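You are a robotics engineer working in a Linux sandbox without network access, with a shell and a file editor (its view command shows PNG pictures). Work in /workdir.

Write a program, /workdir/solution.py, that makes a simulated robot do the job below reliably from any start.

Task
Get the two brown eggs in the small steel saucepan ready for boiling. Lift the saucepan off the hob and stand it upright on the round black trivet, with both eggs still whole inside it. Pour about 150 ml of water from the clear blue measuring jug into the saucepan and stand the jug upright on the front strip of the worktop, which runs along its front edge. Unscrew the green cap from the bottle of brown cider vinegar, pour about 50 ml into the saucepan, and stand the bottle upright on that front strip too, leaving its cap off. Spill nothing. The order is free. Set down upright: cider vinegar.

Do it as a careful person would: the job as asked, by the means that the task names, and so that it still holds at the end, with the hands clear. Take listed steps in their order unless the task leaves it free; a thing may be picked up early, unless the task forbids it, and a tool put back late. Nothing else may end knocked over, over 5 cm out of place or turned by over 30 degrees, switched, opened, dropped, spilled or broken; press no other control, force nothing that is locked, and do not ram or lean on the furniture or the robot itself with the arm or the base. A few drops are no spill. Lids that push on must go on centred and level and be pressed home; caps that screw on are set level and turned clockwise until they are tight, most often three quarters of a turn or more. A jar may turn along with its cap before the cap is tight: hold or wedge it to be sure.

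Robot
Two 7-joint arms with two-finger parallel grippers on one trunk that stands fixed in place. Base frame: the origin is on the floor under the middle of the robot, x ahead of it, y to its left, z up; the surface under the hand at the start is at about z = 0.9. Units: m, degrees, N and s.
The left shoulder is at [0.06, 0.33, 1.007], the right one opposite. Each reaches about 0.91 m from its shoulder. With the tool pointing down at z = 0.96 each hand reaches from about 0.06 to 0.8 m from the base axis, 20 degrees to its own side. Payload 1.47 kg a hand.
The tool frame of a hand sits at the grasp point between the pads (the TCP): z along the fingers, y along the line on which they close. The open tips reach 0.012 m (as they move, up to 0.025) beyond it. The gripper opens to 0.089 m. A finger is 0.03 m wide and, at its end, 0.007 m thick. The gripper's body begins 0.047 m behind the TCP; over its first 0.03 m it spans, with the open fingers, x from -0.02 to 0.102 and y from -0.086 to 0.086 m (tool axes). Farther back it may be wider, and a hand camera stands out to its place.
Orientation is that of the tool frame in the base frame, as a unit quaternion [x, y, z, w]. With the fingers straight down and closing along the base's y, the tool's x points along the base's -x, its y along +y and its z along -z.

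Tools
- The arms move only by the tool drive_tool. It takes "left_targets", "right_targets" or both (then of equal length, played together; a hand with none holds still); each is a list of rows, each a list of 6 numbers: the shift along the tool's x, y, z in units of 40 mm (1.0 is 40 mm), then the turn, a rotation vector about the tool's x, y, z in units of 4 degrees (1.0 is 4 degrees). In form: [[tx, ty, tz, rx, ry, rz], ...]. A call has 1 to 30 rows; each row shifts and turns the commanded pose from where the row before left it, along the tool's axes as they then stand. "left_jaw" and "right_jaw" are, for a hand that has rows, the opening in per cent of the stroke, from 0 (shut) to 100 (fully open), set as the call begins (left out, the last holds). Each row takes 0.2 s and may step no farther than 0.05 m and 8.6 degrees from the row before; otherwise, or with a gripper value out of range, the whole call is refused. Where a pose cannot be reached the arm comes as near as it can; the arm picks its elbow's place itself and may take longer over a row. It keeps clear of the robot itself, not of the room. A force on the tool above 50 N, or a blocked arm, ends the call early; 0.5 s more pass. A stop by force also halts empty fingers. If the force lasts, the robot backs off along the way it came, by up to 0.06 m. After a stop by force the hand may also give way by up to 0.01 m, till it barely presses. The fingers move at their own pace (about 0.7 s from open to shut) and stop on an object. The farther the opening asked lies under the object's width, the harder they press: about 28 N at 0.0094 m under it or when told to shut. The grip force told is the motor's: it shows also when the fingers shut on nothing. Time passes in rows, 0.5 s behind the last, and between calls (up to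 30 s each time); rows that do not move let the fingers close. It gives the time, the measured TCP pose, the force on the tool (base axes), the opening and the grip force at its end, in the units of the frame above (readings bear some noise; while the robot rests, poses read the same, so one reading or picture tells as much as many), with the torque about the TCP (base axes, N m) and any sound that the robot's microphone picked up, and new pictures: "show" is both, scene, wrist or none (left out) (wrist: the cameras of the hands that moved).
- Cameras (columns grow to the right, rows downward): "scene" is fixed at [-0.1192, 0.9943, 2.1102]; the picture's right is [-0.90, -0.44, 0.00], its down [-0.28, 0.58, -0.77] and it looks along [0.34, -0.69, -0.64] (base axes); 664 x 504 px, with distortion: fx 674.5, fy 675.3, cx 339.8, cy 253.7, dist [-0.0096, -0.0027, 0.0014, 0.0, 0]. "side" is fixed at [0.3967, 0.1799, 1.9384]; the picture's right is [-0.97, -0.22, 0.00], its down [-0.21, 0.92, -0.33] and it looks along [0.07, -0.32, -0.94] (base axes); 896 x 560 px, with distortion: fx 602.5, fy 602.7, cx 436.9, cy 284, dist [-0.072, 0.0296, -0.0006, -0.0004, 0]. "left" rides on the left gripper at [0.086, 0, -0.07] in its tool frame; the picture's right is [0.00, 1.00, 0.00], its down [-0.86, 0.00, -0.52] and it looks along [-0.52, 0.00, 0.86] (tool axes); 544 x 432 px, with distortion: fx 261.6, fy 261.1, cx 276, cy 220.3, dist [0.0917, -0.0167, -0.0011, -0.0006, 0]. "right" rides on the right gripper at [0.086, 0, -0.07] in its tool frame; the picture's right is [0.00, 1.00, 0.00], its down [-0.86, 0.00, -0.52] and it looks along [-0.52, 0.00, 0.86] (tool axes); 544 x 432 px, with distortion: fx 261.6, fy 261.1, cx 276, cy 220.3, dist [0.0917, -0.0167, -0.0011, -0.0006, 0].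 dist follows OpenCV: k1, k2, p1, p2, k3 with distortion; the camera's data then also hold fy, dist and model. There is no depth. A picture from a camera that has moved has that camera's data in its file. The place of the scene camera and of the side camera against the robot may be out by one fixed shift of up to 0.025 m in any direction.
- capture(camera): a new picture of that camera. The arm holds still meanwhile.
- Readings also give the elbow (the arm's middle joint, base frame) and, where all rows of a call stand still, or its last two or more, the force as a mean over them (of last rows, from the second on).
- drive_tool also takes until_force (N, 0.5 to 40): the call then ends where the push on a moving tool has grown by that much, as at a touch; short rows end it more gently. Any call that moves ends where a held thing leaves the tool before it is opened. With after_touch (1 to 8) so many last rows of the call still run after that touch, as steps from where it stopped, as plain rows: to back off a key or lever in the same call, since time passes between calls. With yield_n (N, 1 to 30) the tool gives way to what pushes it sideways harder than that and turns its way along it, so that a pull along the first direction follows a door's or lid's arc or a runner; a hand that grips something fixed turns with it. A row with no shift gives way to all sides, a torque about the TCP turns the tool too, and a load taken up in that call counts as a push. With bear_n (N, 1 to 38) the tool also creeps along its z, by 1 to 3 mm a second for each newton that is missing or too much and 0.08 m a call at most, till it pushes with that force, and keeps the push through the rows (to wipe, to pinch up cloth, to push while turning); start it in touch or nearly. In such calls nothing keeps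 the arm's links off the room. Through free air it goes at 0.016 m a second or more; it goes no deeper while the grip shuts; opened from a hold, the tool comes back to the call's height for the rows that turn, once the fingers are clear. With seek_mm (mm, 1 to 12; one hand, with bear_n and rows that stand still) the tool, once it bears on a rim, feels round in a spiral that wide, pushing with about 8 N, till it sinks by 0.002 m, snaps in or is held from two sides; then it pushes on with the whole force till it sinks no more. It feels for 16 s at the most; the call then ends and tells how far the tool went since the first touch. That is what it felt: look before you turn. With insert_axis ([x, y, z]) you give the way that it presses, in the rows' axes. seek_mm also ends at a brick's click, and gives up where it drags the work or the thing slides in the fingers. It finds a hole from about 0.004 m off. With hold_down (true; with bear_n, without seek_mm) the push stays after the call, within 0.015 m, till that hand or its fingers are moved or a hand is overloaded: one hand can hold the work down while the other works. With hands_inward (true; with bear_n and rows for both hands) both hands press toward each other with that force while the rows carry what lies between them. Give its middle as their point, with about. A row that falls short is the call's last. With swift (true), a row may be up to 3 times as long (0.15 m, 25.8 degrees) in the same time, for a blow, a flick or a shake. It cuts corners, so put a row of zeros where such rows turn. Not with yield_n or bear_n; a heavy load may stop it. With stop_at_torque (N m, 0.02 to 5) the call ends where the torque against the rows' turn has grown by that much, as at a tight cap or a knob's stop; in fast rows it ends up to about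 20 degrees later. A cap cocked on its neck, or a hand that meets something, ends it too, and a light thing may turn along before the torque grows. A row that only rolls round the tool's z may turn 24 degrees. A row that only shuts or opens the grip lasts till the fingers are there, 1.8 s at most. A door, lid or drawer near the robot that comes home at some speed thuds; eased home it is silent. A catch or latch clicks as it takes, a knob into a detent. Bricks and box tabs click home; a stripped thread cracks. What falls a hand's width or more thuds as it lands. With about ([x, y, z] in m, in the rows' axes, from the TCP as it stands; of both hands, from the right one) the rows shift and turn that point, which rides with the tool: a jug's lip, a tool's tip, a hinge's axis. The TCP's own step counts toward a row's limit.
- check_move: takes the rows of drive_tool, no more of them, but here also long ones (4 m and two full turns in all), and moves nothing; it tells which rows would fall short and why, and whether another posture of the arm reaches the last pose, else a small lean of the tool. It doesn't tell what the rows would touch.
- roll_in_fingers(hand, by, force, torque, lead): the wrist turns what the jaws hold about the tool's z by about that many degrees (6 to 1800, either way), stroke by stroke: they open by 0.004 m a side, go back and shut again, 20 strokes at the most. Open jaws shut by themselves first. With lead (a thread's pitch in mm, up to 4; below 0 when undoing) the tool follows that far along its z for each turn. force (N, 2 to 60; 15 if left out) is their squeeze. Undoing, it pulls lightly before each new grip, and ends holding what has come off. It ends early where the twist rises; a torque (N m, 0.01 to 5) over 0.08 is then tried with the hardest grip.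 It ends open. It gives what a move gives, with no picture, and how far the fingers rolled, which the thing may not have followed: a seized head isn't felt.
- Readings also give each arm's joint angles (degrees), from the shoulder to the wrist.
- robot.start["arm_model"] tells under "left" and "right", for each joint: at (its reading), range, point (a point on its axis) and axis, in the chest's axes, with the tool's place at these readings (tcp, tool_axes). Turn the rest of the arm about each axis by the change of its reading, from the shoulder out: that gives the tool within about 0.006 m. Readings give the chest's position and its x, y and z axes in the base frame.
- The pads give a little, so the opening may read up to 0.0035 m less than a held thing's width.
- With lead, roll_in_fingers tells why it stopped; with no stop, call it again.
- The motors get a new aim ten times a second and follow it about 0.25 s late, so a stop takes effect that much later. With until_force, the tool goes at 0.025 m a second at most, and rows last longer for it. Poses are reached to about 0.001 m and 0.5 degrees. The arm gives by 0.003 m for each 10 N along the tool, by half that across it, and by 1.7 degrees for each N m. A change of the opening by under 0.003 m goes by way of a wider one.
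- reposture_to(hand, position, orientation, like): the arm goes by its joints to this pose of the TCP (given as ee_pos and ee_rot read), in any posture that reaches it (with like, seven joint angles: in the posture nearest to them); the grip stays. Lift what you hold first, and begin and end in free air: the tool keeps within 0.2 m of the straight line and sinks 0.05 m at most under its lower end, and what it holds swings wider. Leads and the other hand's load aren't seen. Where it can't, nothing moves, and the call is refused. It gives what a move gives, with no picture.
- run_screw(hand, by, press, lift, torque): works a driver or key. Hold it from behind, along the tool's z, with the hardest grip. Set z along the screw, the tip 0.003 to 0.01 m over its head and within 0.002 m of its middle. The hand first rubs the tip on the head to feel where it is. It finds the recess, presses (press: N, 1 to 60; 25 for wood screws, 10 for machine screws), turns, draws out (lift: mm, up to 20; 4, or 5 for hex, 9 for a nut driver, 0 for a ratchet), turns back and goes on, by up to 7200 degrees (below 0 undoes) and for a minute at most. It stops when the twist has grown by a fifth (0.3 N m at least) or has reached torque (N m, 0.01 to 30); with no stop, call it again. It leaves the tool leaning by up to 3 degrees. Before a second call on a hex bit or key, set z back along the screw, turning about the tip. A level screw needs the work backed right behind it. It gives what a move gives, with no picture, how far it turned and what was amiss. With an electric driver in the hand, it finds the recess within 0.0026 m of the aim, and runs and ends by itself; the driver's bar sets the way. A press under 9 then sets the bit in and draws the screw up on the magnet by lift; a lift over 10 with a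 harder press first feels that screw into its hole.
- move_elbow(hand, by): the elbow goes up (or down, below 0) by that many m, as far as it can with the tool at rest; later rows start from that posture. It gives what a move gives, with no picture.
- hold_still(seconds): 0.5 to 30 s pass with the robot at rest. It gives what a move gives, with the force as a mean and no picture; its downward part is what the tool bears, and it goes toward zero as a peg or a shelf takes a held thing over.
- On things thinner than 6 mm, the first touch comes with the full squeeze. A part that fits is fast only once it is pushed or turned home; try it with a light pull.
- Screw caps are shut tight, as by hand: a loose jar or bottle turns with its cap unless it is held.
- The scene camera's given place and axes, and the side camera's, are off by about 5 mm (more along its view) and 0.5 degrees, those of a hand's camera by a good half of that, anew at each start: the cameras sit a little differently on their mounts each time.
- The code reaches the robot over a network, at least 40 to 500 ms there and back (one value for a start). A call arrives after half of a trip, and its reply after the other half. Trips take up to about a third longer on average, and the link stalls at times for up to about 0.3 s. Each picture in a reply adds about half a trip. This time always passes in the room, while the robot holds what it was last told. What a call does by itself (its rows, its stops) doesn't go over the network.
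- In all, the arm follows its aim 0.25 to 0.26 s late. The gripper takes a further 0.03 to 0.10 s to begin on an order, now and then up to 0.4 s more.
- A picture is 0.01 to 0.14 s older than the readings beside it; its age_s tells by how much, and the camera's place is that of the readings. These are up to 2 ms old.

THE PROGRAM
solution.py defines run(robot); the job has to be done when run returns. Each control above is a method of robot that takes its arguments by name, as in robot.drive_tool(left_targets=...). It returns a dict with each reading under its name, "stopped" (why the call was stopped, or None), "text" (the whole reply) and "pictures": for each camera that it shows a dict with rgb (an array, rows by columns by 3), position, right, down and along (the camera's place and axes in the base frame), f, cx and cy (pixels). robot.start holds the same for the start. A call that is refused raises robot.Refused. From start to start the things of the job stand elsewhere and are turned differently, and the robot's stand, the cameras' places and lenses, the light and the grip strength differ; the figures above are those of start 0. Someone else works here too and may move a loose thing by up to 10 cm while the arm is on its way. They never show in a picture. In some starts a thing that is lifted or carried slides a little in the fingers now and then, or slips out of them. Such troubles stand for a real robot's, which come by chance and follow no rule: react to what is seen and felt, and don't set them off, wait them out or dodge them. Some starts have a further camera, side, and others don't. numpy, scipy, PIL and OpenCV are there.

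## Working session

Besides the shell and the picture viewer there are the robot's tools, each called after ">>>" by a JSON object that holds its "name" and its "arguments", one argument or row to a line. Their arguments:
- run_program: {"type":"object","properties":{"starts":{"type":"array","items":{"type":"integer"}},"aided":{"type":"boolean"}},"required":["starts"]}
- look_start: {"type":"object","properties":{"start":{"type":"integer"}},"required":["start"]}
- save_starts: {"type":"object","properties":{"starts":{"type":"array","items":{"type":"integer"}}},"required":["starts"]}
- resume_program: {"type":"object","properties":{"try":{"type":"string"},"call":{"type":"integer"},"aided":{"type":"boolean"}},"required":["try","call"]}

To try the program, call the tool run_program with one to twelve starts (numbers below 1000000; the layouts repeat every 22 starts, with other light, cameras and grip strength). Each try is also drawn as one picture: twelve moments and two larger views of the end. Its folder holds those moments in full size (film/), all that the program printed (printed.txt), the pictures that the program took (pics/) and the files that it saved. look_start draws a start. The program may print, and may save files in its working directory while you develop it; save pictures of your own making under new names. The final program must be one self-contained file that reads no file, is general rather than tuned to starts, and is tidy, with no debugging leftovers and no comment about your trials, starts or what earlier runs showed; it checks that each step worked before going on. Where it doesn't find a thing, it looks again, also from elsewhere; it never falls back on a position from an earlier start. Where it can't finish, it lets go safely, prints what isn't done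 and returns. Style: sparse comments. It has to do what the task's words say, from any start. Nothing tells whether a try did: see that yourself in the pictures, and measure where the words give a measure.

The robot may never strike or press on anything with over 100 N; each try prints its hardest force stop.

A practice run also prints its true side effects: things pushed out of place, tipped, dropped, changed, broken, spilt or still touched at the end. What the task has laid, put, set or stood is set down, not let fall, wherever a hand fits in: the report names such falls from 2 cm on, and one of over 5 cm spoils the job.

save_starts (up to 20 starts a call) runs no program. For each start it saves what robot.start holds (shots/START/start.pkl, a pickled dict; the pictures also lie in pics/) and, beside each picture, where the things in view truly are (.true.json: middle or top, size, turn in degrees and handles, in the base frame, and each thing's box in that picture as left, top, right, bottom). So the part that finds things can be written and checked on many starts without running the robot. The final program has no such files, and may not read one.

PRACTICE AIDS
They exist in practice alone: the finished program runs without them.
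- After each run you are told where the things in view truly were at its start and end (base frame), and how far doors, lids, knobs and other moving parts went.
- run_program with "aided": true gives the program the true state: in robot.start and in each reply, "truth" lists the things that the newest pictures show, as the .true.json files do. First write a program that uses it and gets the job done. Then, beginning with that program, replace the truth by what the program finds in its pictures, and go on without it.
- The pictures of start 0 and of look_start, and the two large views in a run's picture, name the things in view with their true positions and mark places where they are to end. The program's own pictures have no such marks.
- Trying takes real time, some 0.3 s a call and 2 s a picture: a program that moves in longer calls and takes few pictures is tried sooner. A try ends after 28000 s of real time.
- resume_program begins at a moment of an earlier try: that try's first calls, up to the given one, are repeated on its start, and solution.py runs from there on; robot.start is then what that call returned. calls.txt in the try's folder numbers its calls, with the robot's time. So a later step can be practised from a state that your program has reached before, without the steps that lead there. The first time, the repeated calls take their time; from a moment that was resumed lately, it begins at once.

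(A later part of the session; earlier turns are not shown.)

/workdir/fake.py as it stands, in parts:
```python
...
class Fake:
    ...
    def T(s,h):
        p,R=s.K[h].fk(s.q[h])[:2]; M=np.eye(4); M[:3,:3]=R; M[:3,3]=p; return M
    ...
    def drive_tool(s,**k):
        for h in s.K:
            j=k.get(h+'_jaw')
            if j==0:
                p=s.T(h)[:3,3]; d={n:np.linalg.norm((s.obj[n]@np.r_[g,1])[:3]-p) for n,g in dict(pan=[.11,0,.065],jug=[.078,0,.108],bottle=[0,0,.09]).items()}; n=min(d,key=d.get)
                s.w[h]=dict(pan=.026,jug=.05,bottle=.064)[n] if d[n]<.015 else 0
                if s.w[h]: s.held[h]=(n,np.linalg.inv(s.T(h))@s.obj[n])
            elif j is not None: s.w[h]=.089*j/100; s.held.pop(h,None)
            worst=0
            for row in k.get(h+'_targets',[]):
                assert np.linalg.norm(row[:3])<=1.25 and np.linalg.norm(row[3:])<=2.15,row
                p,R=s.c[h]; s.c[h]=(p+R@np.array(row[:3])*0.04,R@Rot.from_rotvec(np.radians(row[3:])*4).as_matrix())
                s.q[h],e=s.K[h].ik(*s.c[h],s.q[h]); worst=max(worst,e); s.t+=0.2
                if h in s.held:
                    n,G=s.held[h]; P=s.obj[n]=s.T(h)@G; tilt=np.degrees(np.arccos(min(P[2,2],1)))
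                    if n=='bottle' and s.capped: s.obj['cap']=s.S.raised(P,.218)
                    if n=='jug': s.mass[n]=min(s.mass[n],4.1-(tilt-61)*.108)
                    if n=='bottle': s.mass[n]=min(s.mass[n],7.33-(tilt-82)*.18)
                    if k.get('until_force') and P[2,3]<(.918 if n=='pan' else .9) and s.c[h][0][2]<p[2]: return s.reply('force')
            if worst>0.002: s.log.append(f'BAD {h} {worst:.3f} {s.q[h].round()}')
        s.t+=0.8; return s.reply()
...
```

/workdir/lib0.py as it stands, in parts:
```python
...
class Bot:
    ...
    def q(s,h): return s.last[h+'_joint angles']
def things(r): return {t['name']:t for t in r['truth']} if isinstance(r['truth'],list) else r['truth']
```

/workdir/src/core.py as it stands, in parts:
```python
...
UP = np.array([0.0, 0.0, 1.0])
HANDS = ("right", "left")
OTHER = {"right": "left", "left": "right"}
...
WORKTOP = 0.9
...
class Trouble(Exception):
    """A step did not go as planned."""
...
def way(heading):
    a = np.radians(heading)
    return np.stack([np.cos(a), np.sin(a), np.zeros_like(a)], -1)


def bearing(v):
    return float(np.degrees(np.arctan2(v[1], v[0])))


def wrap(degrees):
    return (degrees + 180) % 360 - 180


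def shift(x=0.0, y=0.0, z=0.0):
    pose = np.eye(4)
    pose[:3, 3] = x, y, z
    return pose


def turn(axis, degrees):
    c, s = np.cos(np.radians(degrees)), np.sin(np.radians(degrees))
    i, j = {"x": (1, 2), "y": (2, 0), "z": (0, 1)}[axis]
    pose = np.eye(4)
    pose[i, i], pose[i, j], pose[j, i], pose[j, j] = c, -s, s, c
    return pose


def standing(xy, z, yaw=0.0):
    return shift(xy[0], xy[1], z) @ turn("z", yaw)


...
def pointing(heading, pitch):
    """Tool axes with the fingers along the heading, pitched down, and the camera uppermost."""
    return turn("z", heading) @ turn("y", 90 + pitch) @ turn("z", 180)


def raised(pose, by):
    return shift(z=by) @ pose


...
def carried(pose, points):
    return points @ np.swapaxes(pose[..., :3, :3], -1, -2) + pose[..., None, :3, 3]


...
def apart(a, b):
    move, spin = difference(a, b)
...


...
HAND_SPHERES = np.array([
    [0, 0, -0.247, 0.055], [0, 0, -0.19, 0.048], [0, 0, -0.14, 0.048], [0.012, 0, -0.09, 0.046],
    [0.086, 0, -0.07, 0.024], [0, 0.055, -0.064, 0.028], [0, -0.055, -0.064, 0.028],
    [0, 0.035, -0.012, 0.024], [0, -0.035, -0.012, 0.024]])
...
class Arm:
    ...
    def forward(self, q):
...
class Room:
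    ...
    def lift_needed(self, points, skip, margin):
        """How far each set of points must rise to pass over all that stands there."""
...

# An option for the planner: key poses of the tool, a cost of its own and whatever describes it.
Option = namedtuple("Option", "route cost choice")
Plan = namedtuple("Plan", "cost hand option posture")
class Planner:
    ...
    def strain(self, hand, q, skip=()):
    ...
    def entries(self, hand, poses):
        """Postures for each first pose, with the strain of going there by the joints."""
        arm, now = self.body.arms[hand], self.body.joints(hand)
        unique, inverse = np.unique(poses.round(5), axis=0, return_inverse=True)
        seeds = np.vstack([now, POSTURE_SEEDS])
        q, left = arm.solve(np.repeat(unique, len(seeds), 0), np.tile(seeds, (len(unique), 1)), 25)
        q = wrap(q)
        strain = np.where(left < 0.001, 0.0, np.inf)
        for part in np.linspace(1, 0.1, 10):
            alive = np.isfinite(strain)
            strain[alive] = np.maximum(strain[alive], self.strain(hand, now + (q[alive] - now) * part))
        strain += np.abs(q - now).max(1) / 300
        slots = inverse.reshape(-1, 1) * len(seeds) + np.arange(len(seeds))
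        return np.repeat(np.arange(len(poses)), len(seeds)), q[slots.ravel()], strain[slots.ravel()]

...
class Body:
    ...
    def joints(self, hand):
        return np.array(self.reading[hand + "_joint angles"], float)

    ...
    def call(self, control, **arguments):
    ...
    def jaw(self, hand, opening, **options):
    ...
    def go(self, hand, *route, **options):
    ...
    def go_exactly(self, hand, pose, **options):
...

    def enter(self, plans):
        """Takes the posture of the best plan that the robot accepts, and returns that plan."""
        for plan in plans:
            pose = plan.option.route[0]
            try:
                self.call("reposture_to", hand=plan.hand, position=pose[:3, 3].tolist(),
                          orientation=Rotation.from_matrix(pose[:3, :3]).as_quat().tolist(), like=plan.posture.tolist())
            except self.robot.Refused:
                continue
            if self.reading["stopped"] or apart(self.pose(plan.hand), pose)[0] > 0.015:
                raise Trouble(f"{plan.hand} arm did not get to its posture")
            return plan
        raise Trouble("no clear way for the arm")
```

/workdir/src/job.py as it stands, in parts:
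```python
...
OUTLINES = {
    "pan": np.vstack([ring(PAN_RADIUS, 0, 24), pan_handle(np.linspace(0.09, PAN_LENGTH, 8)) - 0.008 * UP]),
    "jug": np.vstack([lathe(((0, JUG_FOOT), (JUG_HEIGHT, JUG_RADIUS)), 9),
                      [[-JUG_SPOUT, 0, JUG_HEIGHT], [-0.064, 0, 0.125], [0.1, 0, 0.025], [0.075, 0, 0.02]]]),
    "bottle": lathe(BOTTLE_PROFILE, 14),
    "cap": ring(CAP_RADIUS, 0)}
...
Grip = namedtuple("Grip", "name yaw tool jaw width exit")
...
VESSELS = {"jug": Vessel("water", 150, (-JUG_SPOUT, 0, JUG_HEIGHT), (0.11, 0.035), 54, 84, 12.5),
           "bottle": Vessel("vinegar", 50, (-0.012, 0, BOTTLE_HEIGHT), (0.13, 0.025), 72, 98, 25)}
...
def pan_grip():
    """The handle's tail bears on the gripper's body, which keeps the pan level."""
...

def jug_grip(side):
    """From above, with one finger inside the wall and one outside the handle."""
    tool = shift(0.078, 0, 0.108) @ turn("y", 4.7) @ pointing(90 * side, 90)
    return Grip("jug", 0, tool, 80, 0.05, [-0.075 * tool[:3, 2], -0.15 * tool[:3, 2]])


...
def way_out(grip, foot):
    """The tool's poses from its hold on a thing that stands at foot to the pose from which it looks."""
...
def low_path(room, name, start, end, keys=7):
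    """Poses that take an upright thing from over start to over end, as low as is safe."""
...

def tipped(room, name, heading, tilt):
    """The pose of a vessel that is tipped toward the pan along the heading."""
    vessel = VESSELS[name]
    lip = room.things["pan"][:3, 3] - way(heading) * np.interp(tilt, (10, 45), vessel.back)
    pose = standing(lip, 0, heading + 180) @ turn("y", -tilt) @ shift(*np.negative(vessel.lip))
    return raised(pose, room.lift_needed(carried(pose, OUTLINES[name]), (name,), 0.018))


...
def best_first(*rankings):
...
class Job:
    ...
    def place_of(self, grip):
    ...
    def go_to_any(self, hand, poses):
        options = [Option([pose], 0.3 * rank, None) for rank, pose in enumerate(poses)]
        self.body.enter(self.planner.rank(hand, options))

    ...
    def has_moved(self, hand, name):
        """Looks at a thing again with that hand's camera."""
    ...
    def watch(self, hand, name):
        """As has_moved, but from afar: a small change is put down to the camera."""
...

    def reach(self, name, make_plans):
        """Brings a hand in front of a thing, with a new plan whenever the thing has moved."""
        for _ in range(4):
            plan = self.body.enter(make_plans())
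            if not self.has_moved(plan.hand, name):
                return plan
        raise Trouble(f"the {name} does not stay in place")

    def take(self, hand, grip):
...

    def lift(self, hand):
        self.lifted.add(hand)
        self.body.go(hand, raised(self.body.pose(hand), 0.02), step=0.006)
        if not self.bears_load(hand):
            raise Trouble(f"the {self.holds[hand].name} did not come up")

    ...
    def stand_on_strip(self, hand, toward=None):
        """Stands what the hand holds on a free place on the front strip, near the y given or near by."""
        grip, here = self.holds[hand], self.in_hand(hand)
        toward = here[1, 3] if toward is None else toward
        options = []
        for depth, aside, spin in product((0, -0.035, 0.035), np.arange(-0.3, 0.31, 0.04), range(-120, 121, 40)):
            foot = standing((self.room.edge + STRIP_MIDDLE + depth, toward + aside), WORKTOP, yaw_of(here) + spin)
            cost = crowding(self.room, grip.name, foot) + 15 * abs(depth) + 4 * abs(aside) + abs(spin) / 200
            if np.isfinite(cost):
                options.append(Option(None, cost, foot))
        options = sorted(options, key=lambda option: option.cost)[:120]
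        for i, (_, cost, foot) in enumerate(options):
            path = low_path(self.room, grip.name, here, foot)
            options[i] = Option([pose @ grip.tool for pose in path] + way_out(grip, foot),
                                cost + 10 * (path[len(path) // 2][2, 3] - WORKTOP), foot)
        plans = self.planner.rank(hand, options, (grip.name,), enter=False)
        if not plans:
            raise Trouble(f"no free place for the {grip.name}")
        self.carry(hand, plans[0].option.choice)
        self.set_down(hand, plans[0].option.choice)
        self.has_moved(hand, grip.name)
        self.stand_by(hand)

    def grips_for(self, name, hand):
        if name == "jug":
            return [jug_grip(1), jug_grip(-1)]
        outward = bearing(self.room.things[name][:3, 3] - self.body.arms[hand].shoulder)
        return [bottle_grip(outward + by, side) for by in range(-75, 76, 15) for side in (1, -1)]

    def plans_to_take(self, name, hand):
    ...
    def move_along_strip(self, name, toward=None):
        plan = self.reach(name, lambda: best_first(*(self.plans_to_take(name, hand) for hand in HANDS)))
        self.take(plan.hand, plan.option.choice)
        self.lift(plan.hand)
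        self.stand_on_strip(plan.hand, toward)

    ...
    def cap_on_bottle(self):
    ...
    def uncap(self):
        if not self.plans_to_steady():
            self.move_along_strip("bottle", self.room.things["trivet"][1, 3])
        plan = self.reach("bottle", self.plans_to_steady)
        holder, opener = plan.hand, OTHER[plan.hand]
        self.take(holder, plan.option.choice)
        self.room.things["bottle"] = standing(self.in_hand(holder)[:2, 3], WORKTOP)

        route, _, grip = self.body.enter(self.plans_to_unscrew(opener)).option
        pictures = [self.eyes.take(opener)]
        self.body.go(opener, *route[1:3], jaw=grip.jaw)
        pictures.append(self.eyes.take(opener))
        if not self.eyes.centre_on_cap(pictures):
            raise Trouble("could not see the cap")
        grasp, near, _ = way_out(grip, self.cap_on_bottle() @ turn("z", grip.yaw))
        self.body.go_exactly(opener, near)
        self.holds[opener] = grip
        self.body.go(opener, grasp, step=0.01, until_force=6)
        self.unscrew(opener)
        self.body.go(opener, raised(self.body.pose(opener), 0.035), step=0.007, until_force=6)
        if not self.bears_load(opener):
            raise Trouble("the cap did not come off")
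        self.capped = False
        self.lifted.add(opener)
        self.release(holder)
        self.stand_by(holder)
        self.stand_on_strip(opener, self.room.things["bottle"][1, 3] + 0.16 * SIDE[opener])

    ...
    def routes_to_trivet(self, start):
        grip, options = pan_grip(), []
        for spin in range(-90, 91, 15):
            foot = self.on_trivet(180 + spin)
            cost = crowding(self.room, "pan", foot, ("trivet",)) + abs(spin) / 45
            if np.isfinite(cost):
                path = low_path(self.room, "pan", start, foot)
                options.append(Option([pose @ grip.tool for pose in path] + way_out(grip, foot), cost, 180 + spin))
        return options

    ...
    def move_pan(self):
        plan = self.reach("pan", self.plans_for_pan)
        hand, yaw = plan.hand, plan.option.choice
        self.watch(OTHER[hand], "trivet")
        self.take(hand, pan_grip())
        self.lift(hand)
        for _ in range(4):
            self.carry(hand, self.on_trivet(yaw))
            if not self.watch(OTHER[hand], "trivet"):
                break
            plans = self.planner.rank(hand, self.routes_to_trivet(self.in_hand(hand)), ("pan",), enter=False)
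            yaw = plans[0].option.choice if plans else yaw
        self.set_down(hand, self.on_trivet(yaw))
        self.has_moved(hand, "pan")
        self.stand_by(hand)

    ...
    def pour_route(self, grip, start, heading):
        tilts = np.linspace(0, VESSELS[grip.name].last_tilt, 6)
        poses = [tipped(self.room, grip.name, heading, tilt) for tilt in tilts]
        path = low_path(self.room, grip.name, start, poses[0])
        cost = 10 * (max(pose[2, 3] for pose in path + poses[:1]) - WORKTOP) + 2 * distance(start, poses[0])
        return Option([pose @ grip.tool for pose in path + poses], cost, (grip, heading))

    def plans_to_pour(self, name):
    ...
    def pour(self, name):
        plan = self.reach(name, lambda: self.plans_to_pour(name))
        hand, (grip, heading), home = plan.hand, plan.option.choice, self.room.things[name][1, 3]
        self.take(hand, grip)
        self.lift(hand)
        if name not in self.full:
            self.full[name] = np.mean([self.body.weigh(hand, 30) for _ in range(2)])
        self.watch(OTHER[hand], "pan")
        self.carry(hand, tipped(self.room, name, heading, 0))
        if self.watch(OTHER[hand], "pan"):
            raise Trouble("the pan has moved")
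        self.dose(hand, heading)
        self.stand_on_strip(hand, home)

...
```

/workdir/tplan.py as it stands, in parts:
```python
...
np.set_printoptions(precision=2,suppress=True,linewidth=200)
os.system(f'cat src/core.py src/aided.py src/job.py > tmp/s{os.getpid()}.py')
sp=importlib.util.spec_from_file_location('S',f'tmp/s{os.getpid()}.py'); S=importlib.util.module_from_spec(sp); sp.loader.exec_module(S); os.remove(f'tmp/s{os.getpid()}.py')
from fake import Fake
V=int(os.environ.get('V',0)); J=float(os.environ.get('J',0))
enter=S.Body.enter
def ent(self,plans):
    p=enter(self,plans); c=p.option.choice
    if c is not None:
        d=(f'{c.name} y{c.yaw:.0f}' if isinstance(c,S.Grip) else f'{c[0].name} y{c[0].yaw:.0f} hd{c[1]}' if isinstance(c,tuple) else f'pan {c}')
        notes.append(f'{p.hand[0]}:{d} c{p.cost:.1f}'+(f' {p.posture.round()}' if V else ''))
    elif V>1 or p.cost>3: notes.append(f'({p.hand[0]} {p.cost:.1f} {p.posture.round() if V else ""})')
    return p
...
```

```bash
cd /workdir; export OMP_NUM_THREADS=1 OPENBLAS_NUM_THREADS=1; (python3 tplan.py $(seq 0 10) > tmp/a.txt 2>&1 &) ; python3 tplan.py $(seq 11 21) > tmp/b.txt 2>&1; sleep 15; cat tmp/a.txt tmp/b.txt
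```

```text
0  ok sim 727 cpu 31 r:bottle y8 c0.6 | l:cap y90 c0.7 | r:pan 165 c1.4 | r:jug y0 hd120 c1.3 | l:bottle y-16 hd200 c4.1 []
1  ok sim 728 cpu 32 r:bottle y-68 c0.7 | l:cap y30 c0.7 | r:pan 180 c1.1 | r:jug y0 hd120 c1.7 | l:bottle y-186 hd340 c3.7 []
Trying again: no clear way for the arm
Trying again: no clear way for the arm
Trying again: no clear way for the arm
Trying again: no clear way for the arm
Trying again: no clear way for the arm
Trying again: no clear way for the arm
Trying again: no clear way for the arm
Trying again: no clear way for the arm
2  UNDONE ['pour the water', 'stand the jug on the strip', 'pour the vinegar'] sim 235 cpu 26 r:bottle y91 c0.7 | l:cap y180 c1.0 | r:pan 165 c1.6 ['wide left 0.36 0.35']
Trying again: no clear way for the arm
Trying again: no clear way for the arm
Trying again: no clear way for the arm
Trying again: no clear way for the arm
Trying again: no clear way for the arm
Trying again: no clear way for the arm
Trying again: no clear way for the arm
Trying again: no clear way for the arm
3  UNDONE ['pour the water', 'pour the vinegar'] sim 234 cpu 27 r:bottle y176 c1.0 | l:cap y90 c0.9 | l:pan 195 c1.6 []
Trying again: no clear way for the arm
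Trying again: no clear way for the arm
Trying again: no clear way for the arm
Trying again: no clear way for the arm
Trying again: no clear way for the arm
Trying again: no clear way for the arm
Trying again: no clear way for the arm
Trying again: no clear way for the arm
4  UNDONE ['pour the water', 'pour the vinegar', 'stand the bottle on the strip'] sim 234 cpu 42 r:bottle y161 c2.5 | l:cap y60 c1.1 | l:pan 210 c1.7 ['wide left 0.21 0.00', 'wide left 0.25 0.00']
5  ok sim 733 cpu 19 r:bottle y-68 c0.7 | l:cap y30 c1.1 | l:pan 180 c2.0 | r:jug y0 hd105 c3.0 | l:bottle y-154 hd340 c3.8 ['wide right 0.22 0.00']
6  ok sim 730 cpu 21 r:bottle y115 c0.6 | l:cap y30 c0.8 | l:pan 180 c1.6 | r:jug y0 hd120 c1.6 | l:bottle y-175 hd340 c3.7 []
7  ok sim 727 cpu 27 r:bottle y-64 c0.7 | l:cap y30 c0.8 | l:pan 195 c1.3 | r:jug y0 hd120 c2.1 | l:bottle y29 hd220 c4.1 ['wide right 0.20 -0.00']
Trying again: no clear way for the arm
Trying again: no clear way for the arm
Trying again: no clear way for the arm
Trying again: no clear way for the arm
Trying again: no clear way for the arm
Trying again: no clear way for the arm
Trying again: no clear way for the arm
Trying again: no clear way for the arm
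8  UNDONE ['pour the water', 'pour the vinegar'] sim 235 cpu 35 r:bottle y164 c1.6 | l:cap y90 c0.9 | l:pan 195 c1.6 ['wide left 0.24 0.00']
9  ok sim 730 cpu 29 r:bottle y2 c0.7 | l:cap y90 c0.7 | r:pan 180 c1.2 | l:jug y0 hd45 c1.3 | l:bottle y-161 hd340 c3.9 []
10  ok sim 728 cpu 31 r:bottle y-85 c0.7 | l:cap y0 c0.9 | r:pan 165 c1.3 | r:jug y0 hd120 c0.9 | l:bottle y-174 hd300 c4.4 ['wide right 0.23 -0.00']
11  ok sim 730 cpu 33 r:bottle y90 c0.7 | l:cap y30 c1.4 | r:pan 180 c1.4 | r:jug y0 hd120 c0.9 | l:bottle y-172 hd340 c3.9 []
12  ok sim 728 cpu 32 r:bottle y180 c0.6 | l:cap y90 c0.8 | r:pan 165 c1.8 | r:jug y0 hd105 c1.1 | l:bottle y-4 hd200 c4.3 []
13  ok sim 729 cpu 30 r:bottle y179 c0.6 | l:cap y90 c0.8 | r:pan 180 c1.3 | r:jug y0 hd135 c1.5 | l:bottle y-150 hd340 c4.3 ['wide left 0.23 0.00']
14  ok sim 727 cpu 34 l:bottle y-192 c0.5 | r:cap y270 c1.5 | r:pan 150 c2.5 | r:jug y0 hd120 c1.5 | l:bottle y-207 hd280 c4.2 ['wide right 0.29 0.00', 'wide right 0.22 0.00', 'wide right 0.29 0.00', 'wide right 0.23 0.00']
15  ok sim 729 cpu 31 r:bottle y185 c0.7 | l:cap y90 c0.7 | l:pan 180 c1.6 | r:jug y0 hd105 c0.8 | l:bottle y-179 hd340 c4.0 ['wide right 0.21 0.00', 'wide right 0.20 0.00', 'wide right 0.21 0.00']
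Trying again: no clear way for the arm
Trying again: no clear way for the arm
Trying again: no clear way for the arm
Trying again: no clear way for the arm
Trying again: no clear way for the arm
Trying again: no clear way for the arm
Trying again: no clear way for the arm
Trying again: no clear way for the arm
16  UNDONE ['pour the water', 'pour the vinegar', 'stand the bottle on the strip'] sim 236 cpu 16 r:bottle y113 c0.9 | l:cap y30 c1.1 | l:pan 210 c1.9 ['wide left 0.23 -0.00']
Trying again: no clear way for the arm
Trying again: no clear way for the arm
Trying again: no clear way for the arm
Trying again: no clear way for the arm
Trying again: no clear way for the arm
Trying again: no clear way for the arm
Trying again: no clear way for the arm
Trying again: no clear way for the arm
17  UNDONE ['pour the water', 'pour the vinegar'] sim 234 cpu 24 r:bottle y-3 c0.7 | l:cap y90 c0.7 | l:pan 180 c1.3 []
18  ok sim 728 cpu 29 r:bottle y-64 c0.7 | l:cap y30 c0.8 | l:pan 180 c1.4 | r:jug y0 hd120 c0.9 | l:bottle y-167 hd340 c3.9 ['wide right 0.21 -0.00']
19  ok sim 729 cpu 30 l:bottle y-10 c0.7 | r:cap y270 c1.2 | r:pan 165 c2.1 | r:jug y0 hd120 c1.5 | l:bottle y-190 hd300 c4.2 ['wide right 0.20 0.01', 'wide right 0.29 0.00']
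Trying again: no clear way for the arm
Trying again: no clear way for the arm
Trying again: no clear way for the arm
Trying again: right hand: the arm fell short
no free place for the jug
Trying again: right hand: the arm fell short
no free place for the jug
Trying again: right hand: the arm fell short
Trying again: no clear way for the arm
Trying again: no clear way for the arm
20  UNDONE ['pour the water', 'stand the jug on the strip', 'pour the vinegar', 'stand the bottle on the strip'] sim 306 cpu 34 r:bottle y-68 c0.8 | l:cap y30 c1.1 | l:pan 180 c1.5 | r:jug y0 hd120 c4.1 ['wide right 0.20 -0.00', 'BAD right 0.063 [ 41.  70. -37.  -1. -17. 119. -11.]', 'BAD right 0.149 [ 16.  59.  -6.   4.  12. 112. -16.]', 'BAD right 0.211 [ 14.  80.  -6.  -1.  14. 124. -13.]', 'BAD right 0.210 [ 13.  71.  -9.  -1.  19. 127. -12.]', 'BAD right 0.168 [ 13.  71.  -9.  -1.  19. 127. -12.]', 'BAD right 0.107 [ 15.  41.   3.  23.   4. 110. -16.]']
21  ok sim 734 cpu 27 r:bottle y-0 c0.7 | l:cap y90 c0.8 | l:pan 210 c2.3 | l:jug y0 hd105 c2.3 | l:bottle y-160 hd320 c4.7 ['wide left 0.23 0.00', 'wide left 0.24 0.00', 'wide left 0.23 0.00']
```

```bash
cd /workdir; cut -c1-200 runs/005_start44/printed.txt | sed -n 9,60p; ls v | tail -30
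```

```text
free t 41.2 F [0.15, 0.03, 0.14] T [0.03, 0.02, -0.01] w 0.044 0.0 | [0.332, -0.077, 0.964] 172.0 0 | err [ 0.001  -0.0007 -0.0019] [-0.  -0.4 -0. ] 117
off right 0.0041 0.4 ['time: 49.0', 'left_ee_pos: [0.2998, 0.3504, 1.2501]']
open t 50.8 F [0.02, -0.08, 0.22] T [-0.02, -0.02, 0.05] w 0.0317 0.2 | [0.411, -0.401, 0.972] -29.0 0 | err [-0.0019 -0.0013 -0.003 ] [-0.3 -0.   0.3] 136
shut t 53.7 F [-0.86, 0.99, 2.29] T [0.28, 0.5, -0.02] w 0.0101 27.8 | [0.412, -0.401, 0.973] -29.0 0 | err [-0.0021 -0.0011 -0.0026] [-0.1  0.1  1.2] 144
lift t 64.1 F [-0.03, 0.2, -4.01] T [-0.18, -0.33, -0.02] w 0.0096 27.8 | [0.413, -0.402, 1.04] -29.0 2 | err [-0.0008 -0.0017 -0.003 ] [-0.3 -0.2  0.4] 169
off right 0.0046 0.3 ['time: 67.2', 'left_ee_pos: [0.4039, 0.0285, 1.238]']
52 t 75.8 F [-0.04, 0.07, -4.0] T [-0.14, -0.1, 0.01] w 0.0096 27.7 | [0.52, -0.184, 1.057] -39.0 54 | err [ 0.0004 -0.002  -0.0031] [ 0.2 -0.4  0.4] 229
60 t 80.2 F [-0.08, -0.03, -3.9] T [-0.1, -0.08, 0.04] w 0.0096 27.9 | [0.516, -0.181, 1.056] -39.0 62 | err [ 0.0003 -0.0019 -0.003 ] [-0.  -0.4  0.5] 266
60 t 84.9 F [-0.14, -0.05, -4.05] T [-0.1, -0.1, 0.0] w 0.0096 27.9 | [0.516, -0.181, 1.056] -38.0 62 | err [ 0.0003 -0.0019 -0.003 ] [-0.  -0.4  0.5] 296
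64 t 89.3 F [-0.14, -0.13, -3.62] T [-0.06, -0.04, -0.02] w 0.0096 28.0 | [0.514, -0.179, 1.06] -38.0 66 | err [-0.     -0.0025 -0.0029] [ 0.  -0.3  0.5] 331
64 t 94.1 F [0.05, -0.08, -3.39] T [-0.07, -0.03, 0.03] w 0.0096 28.0 | [0.514, -0.179, 1.06] -38.0 66 | err [-0.     -0.0025 -0.0029] [ 0.  -0.3  0.5] 368
68 t 98.8 F [0.11, 0.01, -2.9] T [-0.05, -0.04, -0.02] w 0.0096 27.1 | [0.512, -0.177, 1.064] -37.0 70 | err [ 0.0011 -0.002  -0.0029] [ 0.4 -0.4  0.5] 411
68 t 103.6 F [-0.07, 0.01, -2.88] T [-0.03, -0.03, 0.01] w 0.0096 27.6 | [0.511, -0.177, 1.064] -37.0 70 | err [ 0.001  -0.002  -0.0029] [ 0.4 -0.4  0.5] 449
72 t 107.9 F [-0.17, -0.21, -2.64] T [0.0, 0.02, -0.03] w 0.0096 28.3 | [0.509, -0.174, 1.068] -37.0 74 | err [ 0.0006 -0.0022 -0.0031] [-0.1 -0.2  0.5] 475
72 t 112.6 F [-0.05, -0.14, -2.51] T [-0.05, -0.02, -0.02] w 0.0096 28.1 | [0.509, -0.174, 1.068] -37.0 74 | err [ 0.0006 -0.0022 -0.0031] [-0.1 -0.2  0.5] 497
76 t 117.4 F [0.13, -0.06, -2.25] T [-0.01, 0.0, -0.03] w 0.0096 27.8 | [0.505, -0.171, 1.075] -36.0 78 | err [ 0.0008 -0.0018 -0.0025] [ 0.2 -0.3  0.4] 524
76 t 122.2 F [-0.03, 0.08, -2.19] T [-0.03, 0.01, -0.04] w 0.0096 28.1 | [0.505, -0.171, 1.076] -35.0 78 | err [ 0.0008 -0.0018 -0.0025] [ 0.2 -0.3  0.4] 543
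80 t 126.5 F [-0.19, 0.02, -1.94] T [0.0, -0.01, 0.02] w 0.0096 27.5 | [0.502, -0.168, 1.081] -34.0 82 | err [ 0.0009 -0.0014 -0.0029] [ 0.  -0.3  0.3] 561
80 t 131.3 F [0.07, -0.07, -1.86] T [-0.03, -0.01, -0.01] w 0.0096 28.0 | [0.502, -0.168, 1.081] -33.0 82 | err [ 0.0009 -0.0014 -0.0029] [ 0.  -0.3  0.3] 569
up t 141.9 F [0.04, 0.09, -1.66] T [-0.09, -0.11, 0.0] w 0.0096 28.0 | [0.543, -0.204, 1.034] -39.0 2 | err [-0.0001 -0.0018 -0.0037] [-0.2 -0.3  0.5] 594
STOP right stopped in row 5 (right hand): the force on the tool changed by as much as was asked; the commanded pose now lies on the row's line, as far along as the tool got
[-0.0016 -0.0006 -0.0003]
free t 152.7 F [-0.15, -0.17, 0.01] T [0.01, 0.0, -0.01] w 0.0319 0.2 | [0.411, -0.401, 0.972] -30.0 0 | err [-0.001  -0.0004 -0.    ] [-0.1  0.  -0.6] 609
a.png
m_right.png
m_scene.png
```

View /workdir/runs/005_start44/film.png

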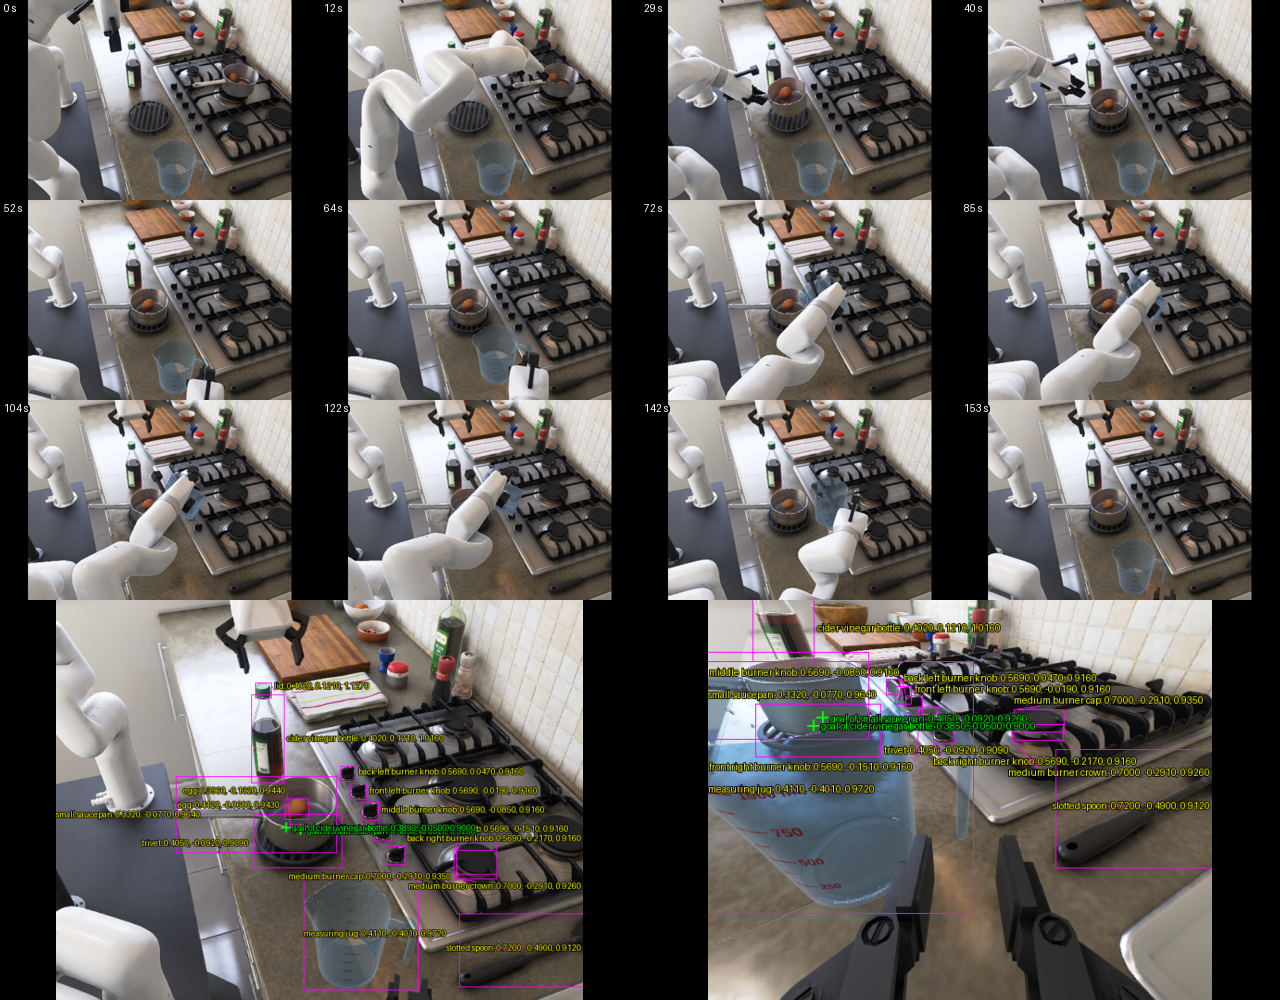

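```bash
cd /workdir; python3 - <<'E'
s=open('src/core.py').read()
s=s.replace('''        for part in np.linspace(1, 0.1, 10):
            alive = np.isfinite(strain)
            strain[alive] = np.maximum(strain[alive], self.strain(hand, now + (q[alive] - now) * part))
''','''        floor = np.minimum(np.repeat(unique[:, 2, 3], len(seeds)), self.body.pose(hand)[2, 3]) - 0.04
        for part in np.linspace(1, 1 / 16, 16):
            alive = np.isfinite(strain)
            passing = now + (q[alive] - now) * part
            sinks = arm.forward(passing)[0][:, 2, 3] < floor[alive]
            strain[alive] = np.maximum(strain[alive], np.where(sinks, np.inf, self.strain(hand, passing)))
''')
a=s.index('    def enter(self, plans):')
s=s[:a]+'''    def enter(self, plans):
        """Takes the posture of the best plan that the robot accepts, and returns that plan."""
        for plan in plans:
            now = self.joints(plan.hand)
            legs = int(np.abs(plan.posture - now).max() / 70) + 1
            postures = np.linspace(now, plan.posture, legs + 1)[1:]
            moved = False
            try:
                for posture, pose in zip(postures, self.arms[plan.hand].forward(postures)[0]):
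                    self.call("reposture_to", hand=plan.hand, position=pose[:3, 3].tolist(), like=posture.tolist(),
                              orientation=Rotation.from_matrix(pose[:3, :3]).as_quat().tolist())
                    moved = True
                    if self.reading["stopped"] or apart(self.pose(plan.hand), pose)[0] > 0.015:
                        raise Trouble(f"the {plan.hand} arm did not get to its posture")
                return plan
            except self.robot.Refused:
                if moved:
                    break
        raise Trouble("no clear way for the arm")
'''
s=s.replace('''# An option for the planner: key poses of the tool, a cost of its own and whatever describes it.
Option = namedtuple("Option", "route cost choice")''','''# An option for the planner: key poses of the tool, a cost of its own, and the grip and aim behind it.
Option = namedtuple("Option", "route cost grip aim", defaults=(0, None, None))''')
open('src/core.py','w').write(s)

s=open('src/job.py').read()
s=s.replace('''def jug_grip(side):
    """From above, with one finger inside the wall and one outside the handle."""
    tool = shift(0.078, 0, 0.108) @ turn("y", 4.7) @ pointing(90 * side, 90)
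    return Grip("jug", 0, tool, 80, 0.05, [-0.075 * tool[:3, 2], -0.15 * tool[:3, 2]])
''','''def jug_top_grip(side):
    """From above, with one finger inside the wall and one outside the handle."""
    tool = shift(0.078, 0, 0.108) @ turn("y", 4.7) @ pointing(90 * side, 90)
    return Grip("jug", 0, tool, 80, 0.05, [-0.07 * tool[:3, 2], -0.13 * tool[:3, 2] - (0.03, 0, 0)])


def jug_side_grip(side):
    """From the side, with one finger through the handle."""
    back = -0.07 * way(90 * side)
    return Grip("jug", 0, shift(0.095, 0, 0.08) @ pointing(90 * side, 10), 36, 0.01, [back, back + 0.14 * UP])
''')
s=s.replace('''def tipped(room, name, heading, tilt):
    """The pose of a vessel that is tipped toward the pan along the heading."""
    vessel = VESSELS[name]
    lip = room.things["pan"][:3, 3] - way(heading) * np.interp(tilt, (10, 45), vessel.back)
    pose = standing(lip, 0, heading + 180) @ turn("y", -tilt) @ shift(*np.negative(vessel.lip))
    return raised(pose, room.lift_needed(carried(pose, OUTLINES[name]), (name,), 0.018))
''','''def tipped(room, grip, heading, tilt):
    """The pose of a held vessel that is tipped toward the pan along the heading."""
    vessel = VESSELS[grip.name]
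    lip = room.things["pan"][:3, 3] - way(heading) * np.interp(tilt, (10, 45), vessel.back)
    pose = standing(lip, 0, heading + 180) @ turn("y", -tilt) @ shift(*np.negative(vessel.lip))
    hand = carried(pose @ grip.tool, HAND_SPHERES[:, :3]) - HAND_SPHERES[:, 3:] * UP
    points = np.vstack([carried(pose, OUTLINES[grip.name]), hand])
    return raised(pose, room.lift_needed(points, (grip.name,), 0.018))
''')
s=s.replace("Option([pose], 0.3 * rank, None)","Option([pose], 0.3 * rank)")
a=s.index("    def reach(self, name, make_plans):"); b=s.index("    def lift(self, hand):")
s=s[:a]+'''    def take(self, name, make_plans):
        """Looks at a thing twice on the way to it, plans anew if it has moved, and closes the hand on it."""
        for _ in range(4):
            plan = self.body.enter(make_plans())
            hand, grip = plan.hand, plan.option.grip
            if self.has_moved(hand, name):
                continue
            _, near, far = way_out(grip, self.place_of(grip))
            self.body.go(hand, near, jaw=grip.jaw)
            if not self.has_moved(hand, name):
                self.close_on(hand, grip, self.place_of(grip))
                if abs(self.body.jaw(hand, 0) - grip.width) > 0.005:
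                    raise Trouble(f"missed the {name}")
                return plan
            self.body.go(hand, far)
        raise Trouble(f"the {name} does not stay in place")

    def close_on(self, hand, grip, foot):
        grasp, near, _ = way_out(grip, foot)
        self.body.go_exactly(hand, near)
        self.holds[hand] = grip
        self.body.go(hand, grasp, step=0.01, until_force=6)

'''+s[b:]
s=s.replace('''                options.append(Option(None, cost, foot))
        options = sorted(options, key=lambda option: option.cost)[:120]
        for i, (_, cost, foot) in enumerate(options):
            path = low_path(self.room, grip.name, here, foot)
            options[i] = Option([pose @ grip.tool for pose in path] + way_out(grip, foot),
                                cost + 10 * (path[len(path) // 2][2, 3] - WORKTOP), foot)
''','''                places.append((cost, foot))
        options = []
        for cost, foot in sorted(places, key=lambda place: place[0])[:120]:
            path = low_path(self.room, grip.name, here, foot)
            options.append(Option([pose @ grip.tool for pose in path] + way_out(grip, foot),
                                  cost + 10 * (path[len(path) // 2][2, 3] - WORKTOP), grip, foot))
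''').replace('''        options = []
        for depth, aside, spin''','''        places = []
        for depth, aside, spin''')
s=s.replace("plans[0].option.choice","plans[0].option.aim")
s=s.replace("return [jug_grip(1), jug_grip(-1)]","return [grip(side) for grip in (jug_top_grip, jug_side_grip) for side in (1, -1)]")
s=s.replace('''        plan = self.reach(name, lambda: best_first(*(self.plans_to_take(name, hand) for hand in HANDS)))
        self.take(plan.hand, plan.option.choice)
''','''        plan = self.take(name, lambda: best_first(*(self.plans_to_take(name, hand) for hand in HANDS)))
''')
s=s.replace('''        plan = self.reach("bottle", self.plans_to_steady)
        holder, opener = plan.hand, OTHER[plan.hand]
        self.take(holder, plan.option.choice)
''','''        holder = self.take("bottle", self.plans_to_steady).hand
        opener = OTHER[holder]
''')
s=s.replace("route, _, grip = self.body","route, _, grip, _ = self.body")
s=s.replace('''        grasp, near, _ = way_out(grip, self.cap_on_bottle() @ turn("z", grip.yaw))
        self.body.go_exactly(opener, near)
        self.holds[opener] = grip
        self.body.go(opener, grasp, step=0.01, until_force=6)
''','''        self.close_on(opener, grip, self.cap_on_bottle() @ turn("z", grip.yaw))
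''')
s=s.replace("way_out(grip, foot), cost, 180 + spin))","way_out(grip, foot), cost, grip, 180 + spin))")
s=s.replace('''        plan = self.reach("pan", self.plans_for_pan)
        hand, yaw = plan.hand, plan.option.choice
        self.watch(OTHER[hand], "trivet")
        self.take(hand, pan_grip())
        self.lift(hand)
''','''        plan = self.take("pan", self.plans_for_pan)
        hand, yaw = plan.hand, plan.option.aim
        self.lift(hand)
        self.watch(OTHER[hand], "trivet")
''')
s=s.replace("tipped(self.room, grip.name, heading","tipped(self.room, grip, heading").replace("cost, (grip, heading))","cost, grip, heading)")
s=s.replace('''        plan = self.reach(name, lambda: self.plans_to_pour(name))
        hand, (grip, heading), home = plan.hand, plan.option.choice, self.room.things[name][1, 3]
        self.take(hand, grip)
''','''        plan = self.take(name, lambda: self.plans_to_pour(name))
        hand, grip, heading = plan.hand, plan.option.grip, plan.option.aim
        home = self.room.things[name][1, 3]
''').replace("tipped(self.room, name, heading, 0)","tipped(self.room, grip, heading, 0)")
open('src/job.py','w').write(s)
s=open('tplan.py').read()
a=s.index("    p=enter"); b=s.index("    elif V>1")
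s=s[:a]+'''    p=enter(self,plans); g=p.option.grip
    if g is not None:
        d=f'{g.name}{g.jaw if g.name=="jug" else ""} h{S.wrap(S.bearing(p.option.route[0][:3,2]+p.option.route[0][:3,0])):.0f} >{p.option.aim}'
        notes.append(f'{p.hand[0]}:{d} c{p.cost:.1f}'+(f' {p.posture.round()}' if V else ''))
'''+s[b:]
s=s.replace("from fake import Fake","from fake import Fake\nS.print=lambda *a:notes.append('!'+str(a[-1])) if '!'+str(a[-1]) not in notes else 0")
open('tplan.py','w').write(s)
s=open('fake.py').read()
s=s.replace("jug=[.078,0,.108],","jug=[.078,0,.108] if s.T(h)[2,2]<-.7 else [.095,0,.08],").replace("jug=.05,","jug=.05 if s.T(h)[2,2]<-.7 else .01,")
open('fake.py','w').write(s)
E
cat > par.sh <<'E'
#!/bin/sh
# par.sh script args... : split args over two processes
export OMP_NUM_THREADS=1 OPENBLAS_NUM_THREADS=1
s=$1; shift; a=""; b=""; i=0
for x in "$@"; do if [ $((i%2)) = 0 ]; then a="$a $x"; else b="$b $x"; fi; i=$((i+1)); done
python3 $s $a > tmp/a.txt 2>&1 &
python3 $s $b > tmp/b.txt 2>&1; wait; cat tmp/a.txt tmp/b.txt
E
chmod +x par.sh; ./par.sh tplan.py $(seq 0 21) | sort -n
```

```text
0  ok sim 756 cpu 36 r:bottle h98 >None c0.6 | l:cap h-90 >None c0.7 | r:pan h5 >165 c1.4 | r:jug80 h66 >120 c1.3 | l:bottle h-106 >200 c3.9 []
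1  ok sim 757 cpu 36 r:bottle h82 >None c0.8 | l:cap h-90 >None c0.7 | r:pan h4 >180 c1.2 | r:jug80 h15 >120 c1.8 | l:bottle h-96 >340 c3.7 []
2  ok sim 771 cpu 32 r:bottle h76 >None c0.8 | l:cap h-90 >None c1.0 | r:pan h5 >165 c1.6 | r:jug80 h95 >105 c1.2 | l:bottle h-86 >300 c4.4 []
3  ok sim 781 cpu 33 r:bottle h86 >None c1.0 | l:cap h-90 >None c0.8 | l:pan h4 >195 c1.6 | r:jug80 h86 >120 c1.9 | r:bottle h26 >80 c4.0 []
4  ok sim 779 cpu 30 r:bottle h71 >None c2.6 | l:cap h-120 >None c1.1 | l:pan h4 >195 c1.7 | r:jug36 h3 >90 c6.1 | l:bottle h-66 >0 c4.5 []
5  ok sim 790 cpu 32 r:bottle h22 >None c0.8 | l:cap h-150 >None c1.1 | l:pan h4 >180 c2.0 | r:jug80 h-3 >105 c3.1 | l:bottle h-64 >340 c3.8 []
6  ok sim 773 cpu 28 r:bottle h25 >None c0.8 | l:cap h-150 >None c0.7 | l:pan h5 >180 c1.6 | r:jug36 h106 >45 c1.4 | l:bottle h-85 >340 c3.7 []
7  ok sim 775 cpu 27 r:bottle h26 >None c0.8 | l:cap h-150 >None c0.8 | l:pan h4 >195 c1.3 | r:jug80 h48 >120 c1.9 | l:bottle h-61 >220 c4.0 []
8  ok sim 766 cpu 25 r:bottle h74 >None c1.5 | l:cap h-120 >None c0.9 | l:pan h4 >195 c1.6 | r:jug36 h27 >90 c6.3 | l:bottle h-64 >0 c4.3 []
9  ok sim 759 cpu 25 r:bottle h91 >None c0.7 | l:cap h-90 >None c0.7 | r:pan h4 >180 c1.2 | l:jug80 h-133 >45 c1.5 | l:bottle h-71 >340 c3.9 []
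10  ok sim 775 cpu 32 r:bottle h80 >None c0.8 | l:cap h-90 >None c0.8 | r:pan h5 >165 c1.3 | r:jug80 h-63 >120 c0.8 | l:bottle h-99 >200 c4.3 []
11  ok sim 778 cpu 32 r:bottle h-0 >None c0.7 | l:cap h-150 >None c1.5 | r:pan h4 >180 c1.4 | r:jug80 h-71 >120 c0.9 | l:bottle h-82 >340 c3.9 []
12  ok sim 761 cpu 30 r:bottle h90 >None c0.6 | l:cap h-90 >None c0.8 | r:pan h4 >165 c1.8 | r:jug80 h147 >105 c1.2 | l:bottle h-94 >200 c4.3 []
13  ok sim 767 cpu 27 r:bottle h89 >None c0.6 | l:cap h-90 >None c0.8 | r:pan h4 >180 c1.3 | r:jug80 h105 >135 c1.4 | l:bottle h-59 >340 c4.3 []
14  ok sim 774 cpu 33 l:bottle h-102 >None c0.5 | r:cap h90 >None c1.6 | r:pan h4 >150 c2.7 | r:jug80 h-18 >120 c1.7 | l:bottle h-117 >280 c4.2 []
15  ok sim 765 cpu 33 r:bottle h95 >None c0.7 | l:cap h-90 >None c0.7 | l:pan h5 >180 c1.5 | r:jug80 h117 >105 c0.9 | l:bottle h-89 >340 c4.1 ['wide right 0.20 0.00', 'wide right 0.20 0.00']
16  ok sim 780 cpu 31 r:bottle h23 >None c1.0 | l:cap h-150 >None c1.1 | l:pan h4 >210 c1.9 | r:jug80 h84 >135 c1.8 | l:bottle h-61 >220 c5.3 []
17  UNDONE ['pour the water', 'pour the vinegar'] sim 321 cpu 52 r:bottle h87 >None c0.7 | l:cap h-90 >None c0.7 | l:pan h4 >180 c1.3 | !no clear way for the arm []
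18  ok sim 771 cpu 35 r:bottle h86 >None c0.8 | l:cap h-90 >None c0.7 | l:pan h4 >180 c1.4 | r:jug80 h5 >120 c0.9 | l:bottle h-77 >340 c3.9 []
19  ok sim 776 cpu 38 l:bottle h-99 >None c0.7 | r:cap h90 >None c1.2 | r:pan h4 >165 c2.2 | r:jug80 h-68 >120 c1.6 | l:bottle h-100 >300 c4.2 []
20  ok sim 767 cpu 31 r:bottle h22 >None c0.8 | l:cap h-150 >None c1.1 | l:pan h4 >180 c1.5 | r:jug36 h57 >120 c2.4 | l:bottle h-78 >340 c3.7 []
21  ok sim 766 cpu 25 r:bottle h90 >None c0.7 | l:cap h-90 >None c0.8 | l:pan h4 >210 c2.1 | l:jug80 h-147 >105 c4.0 | l:bottle h-70 >320 c4.7 []
```

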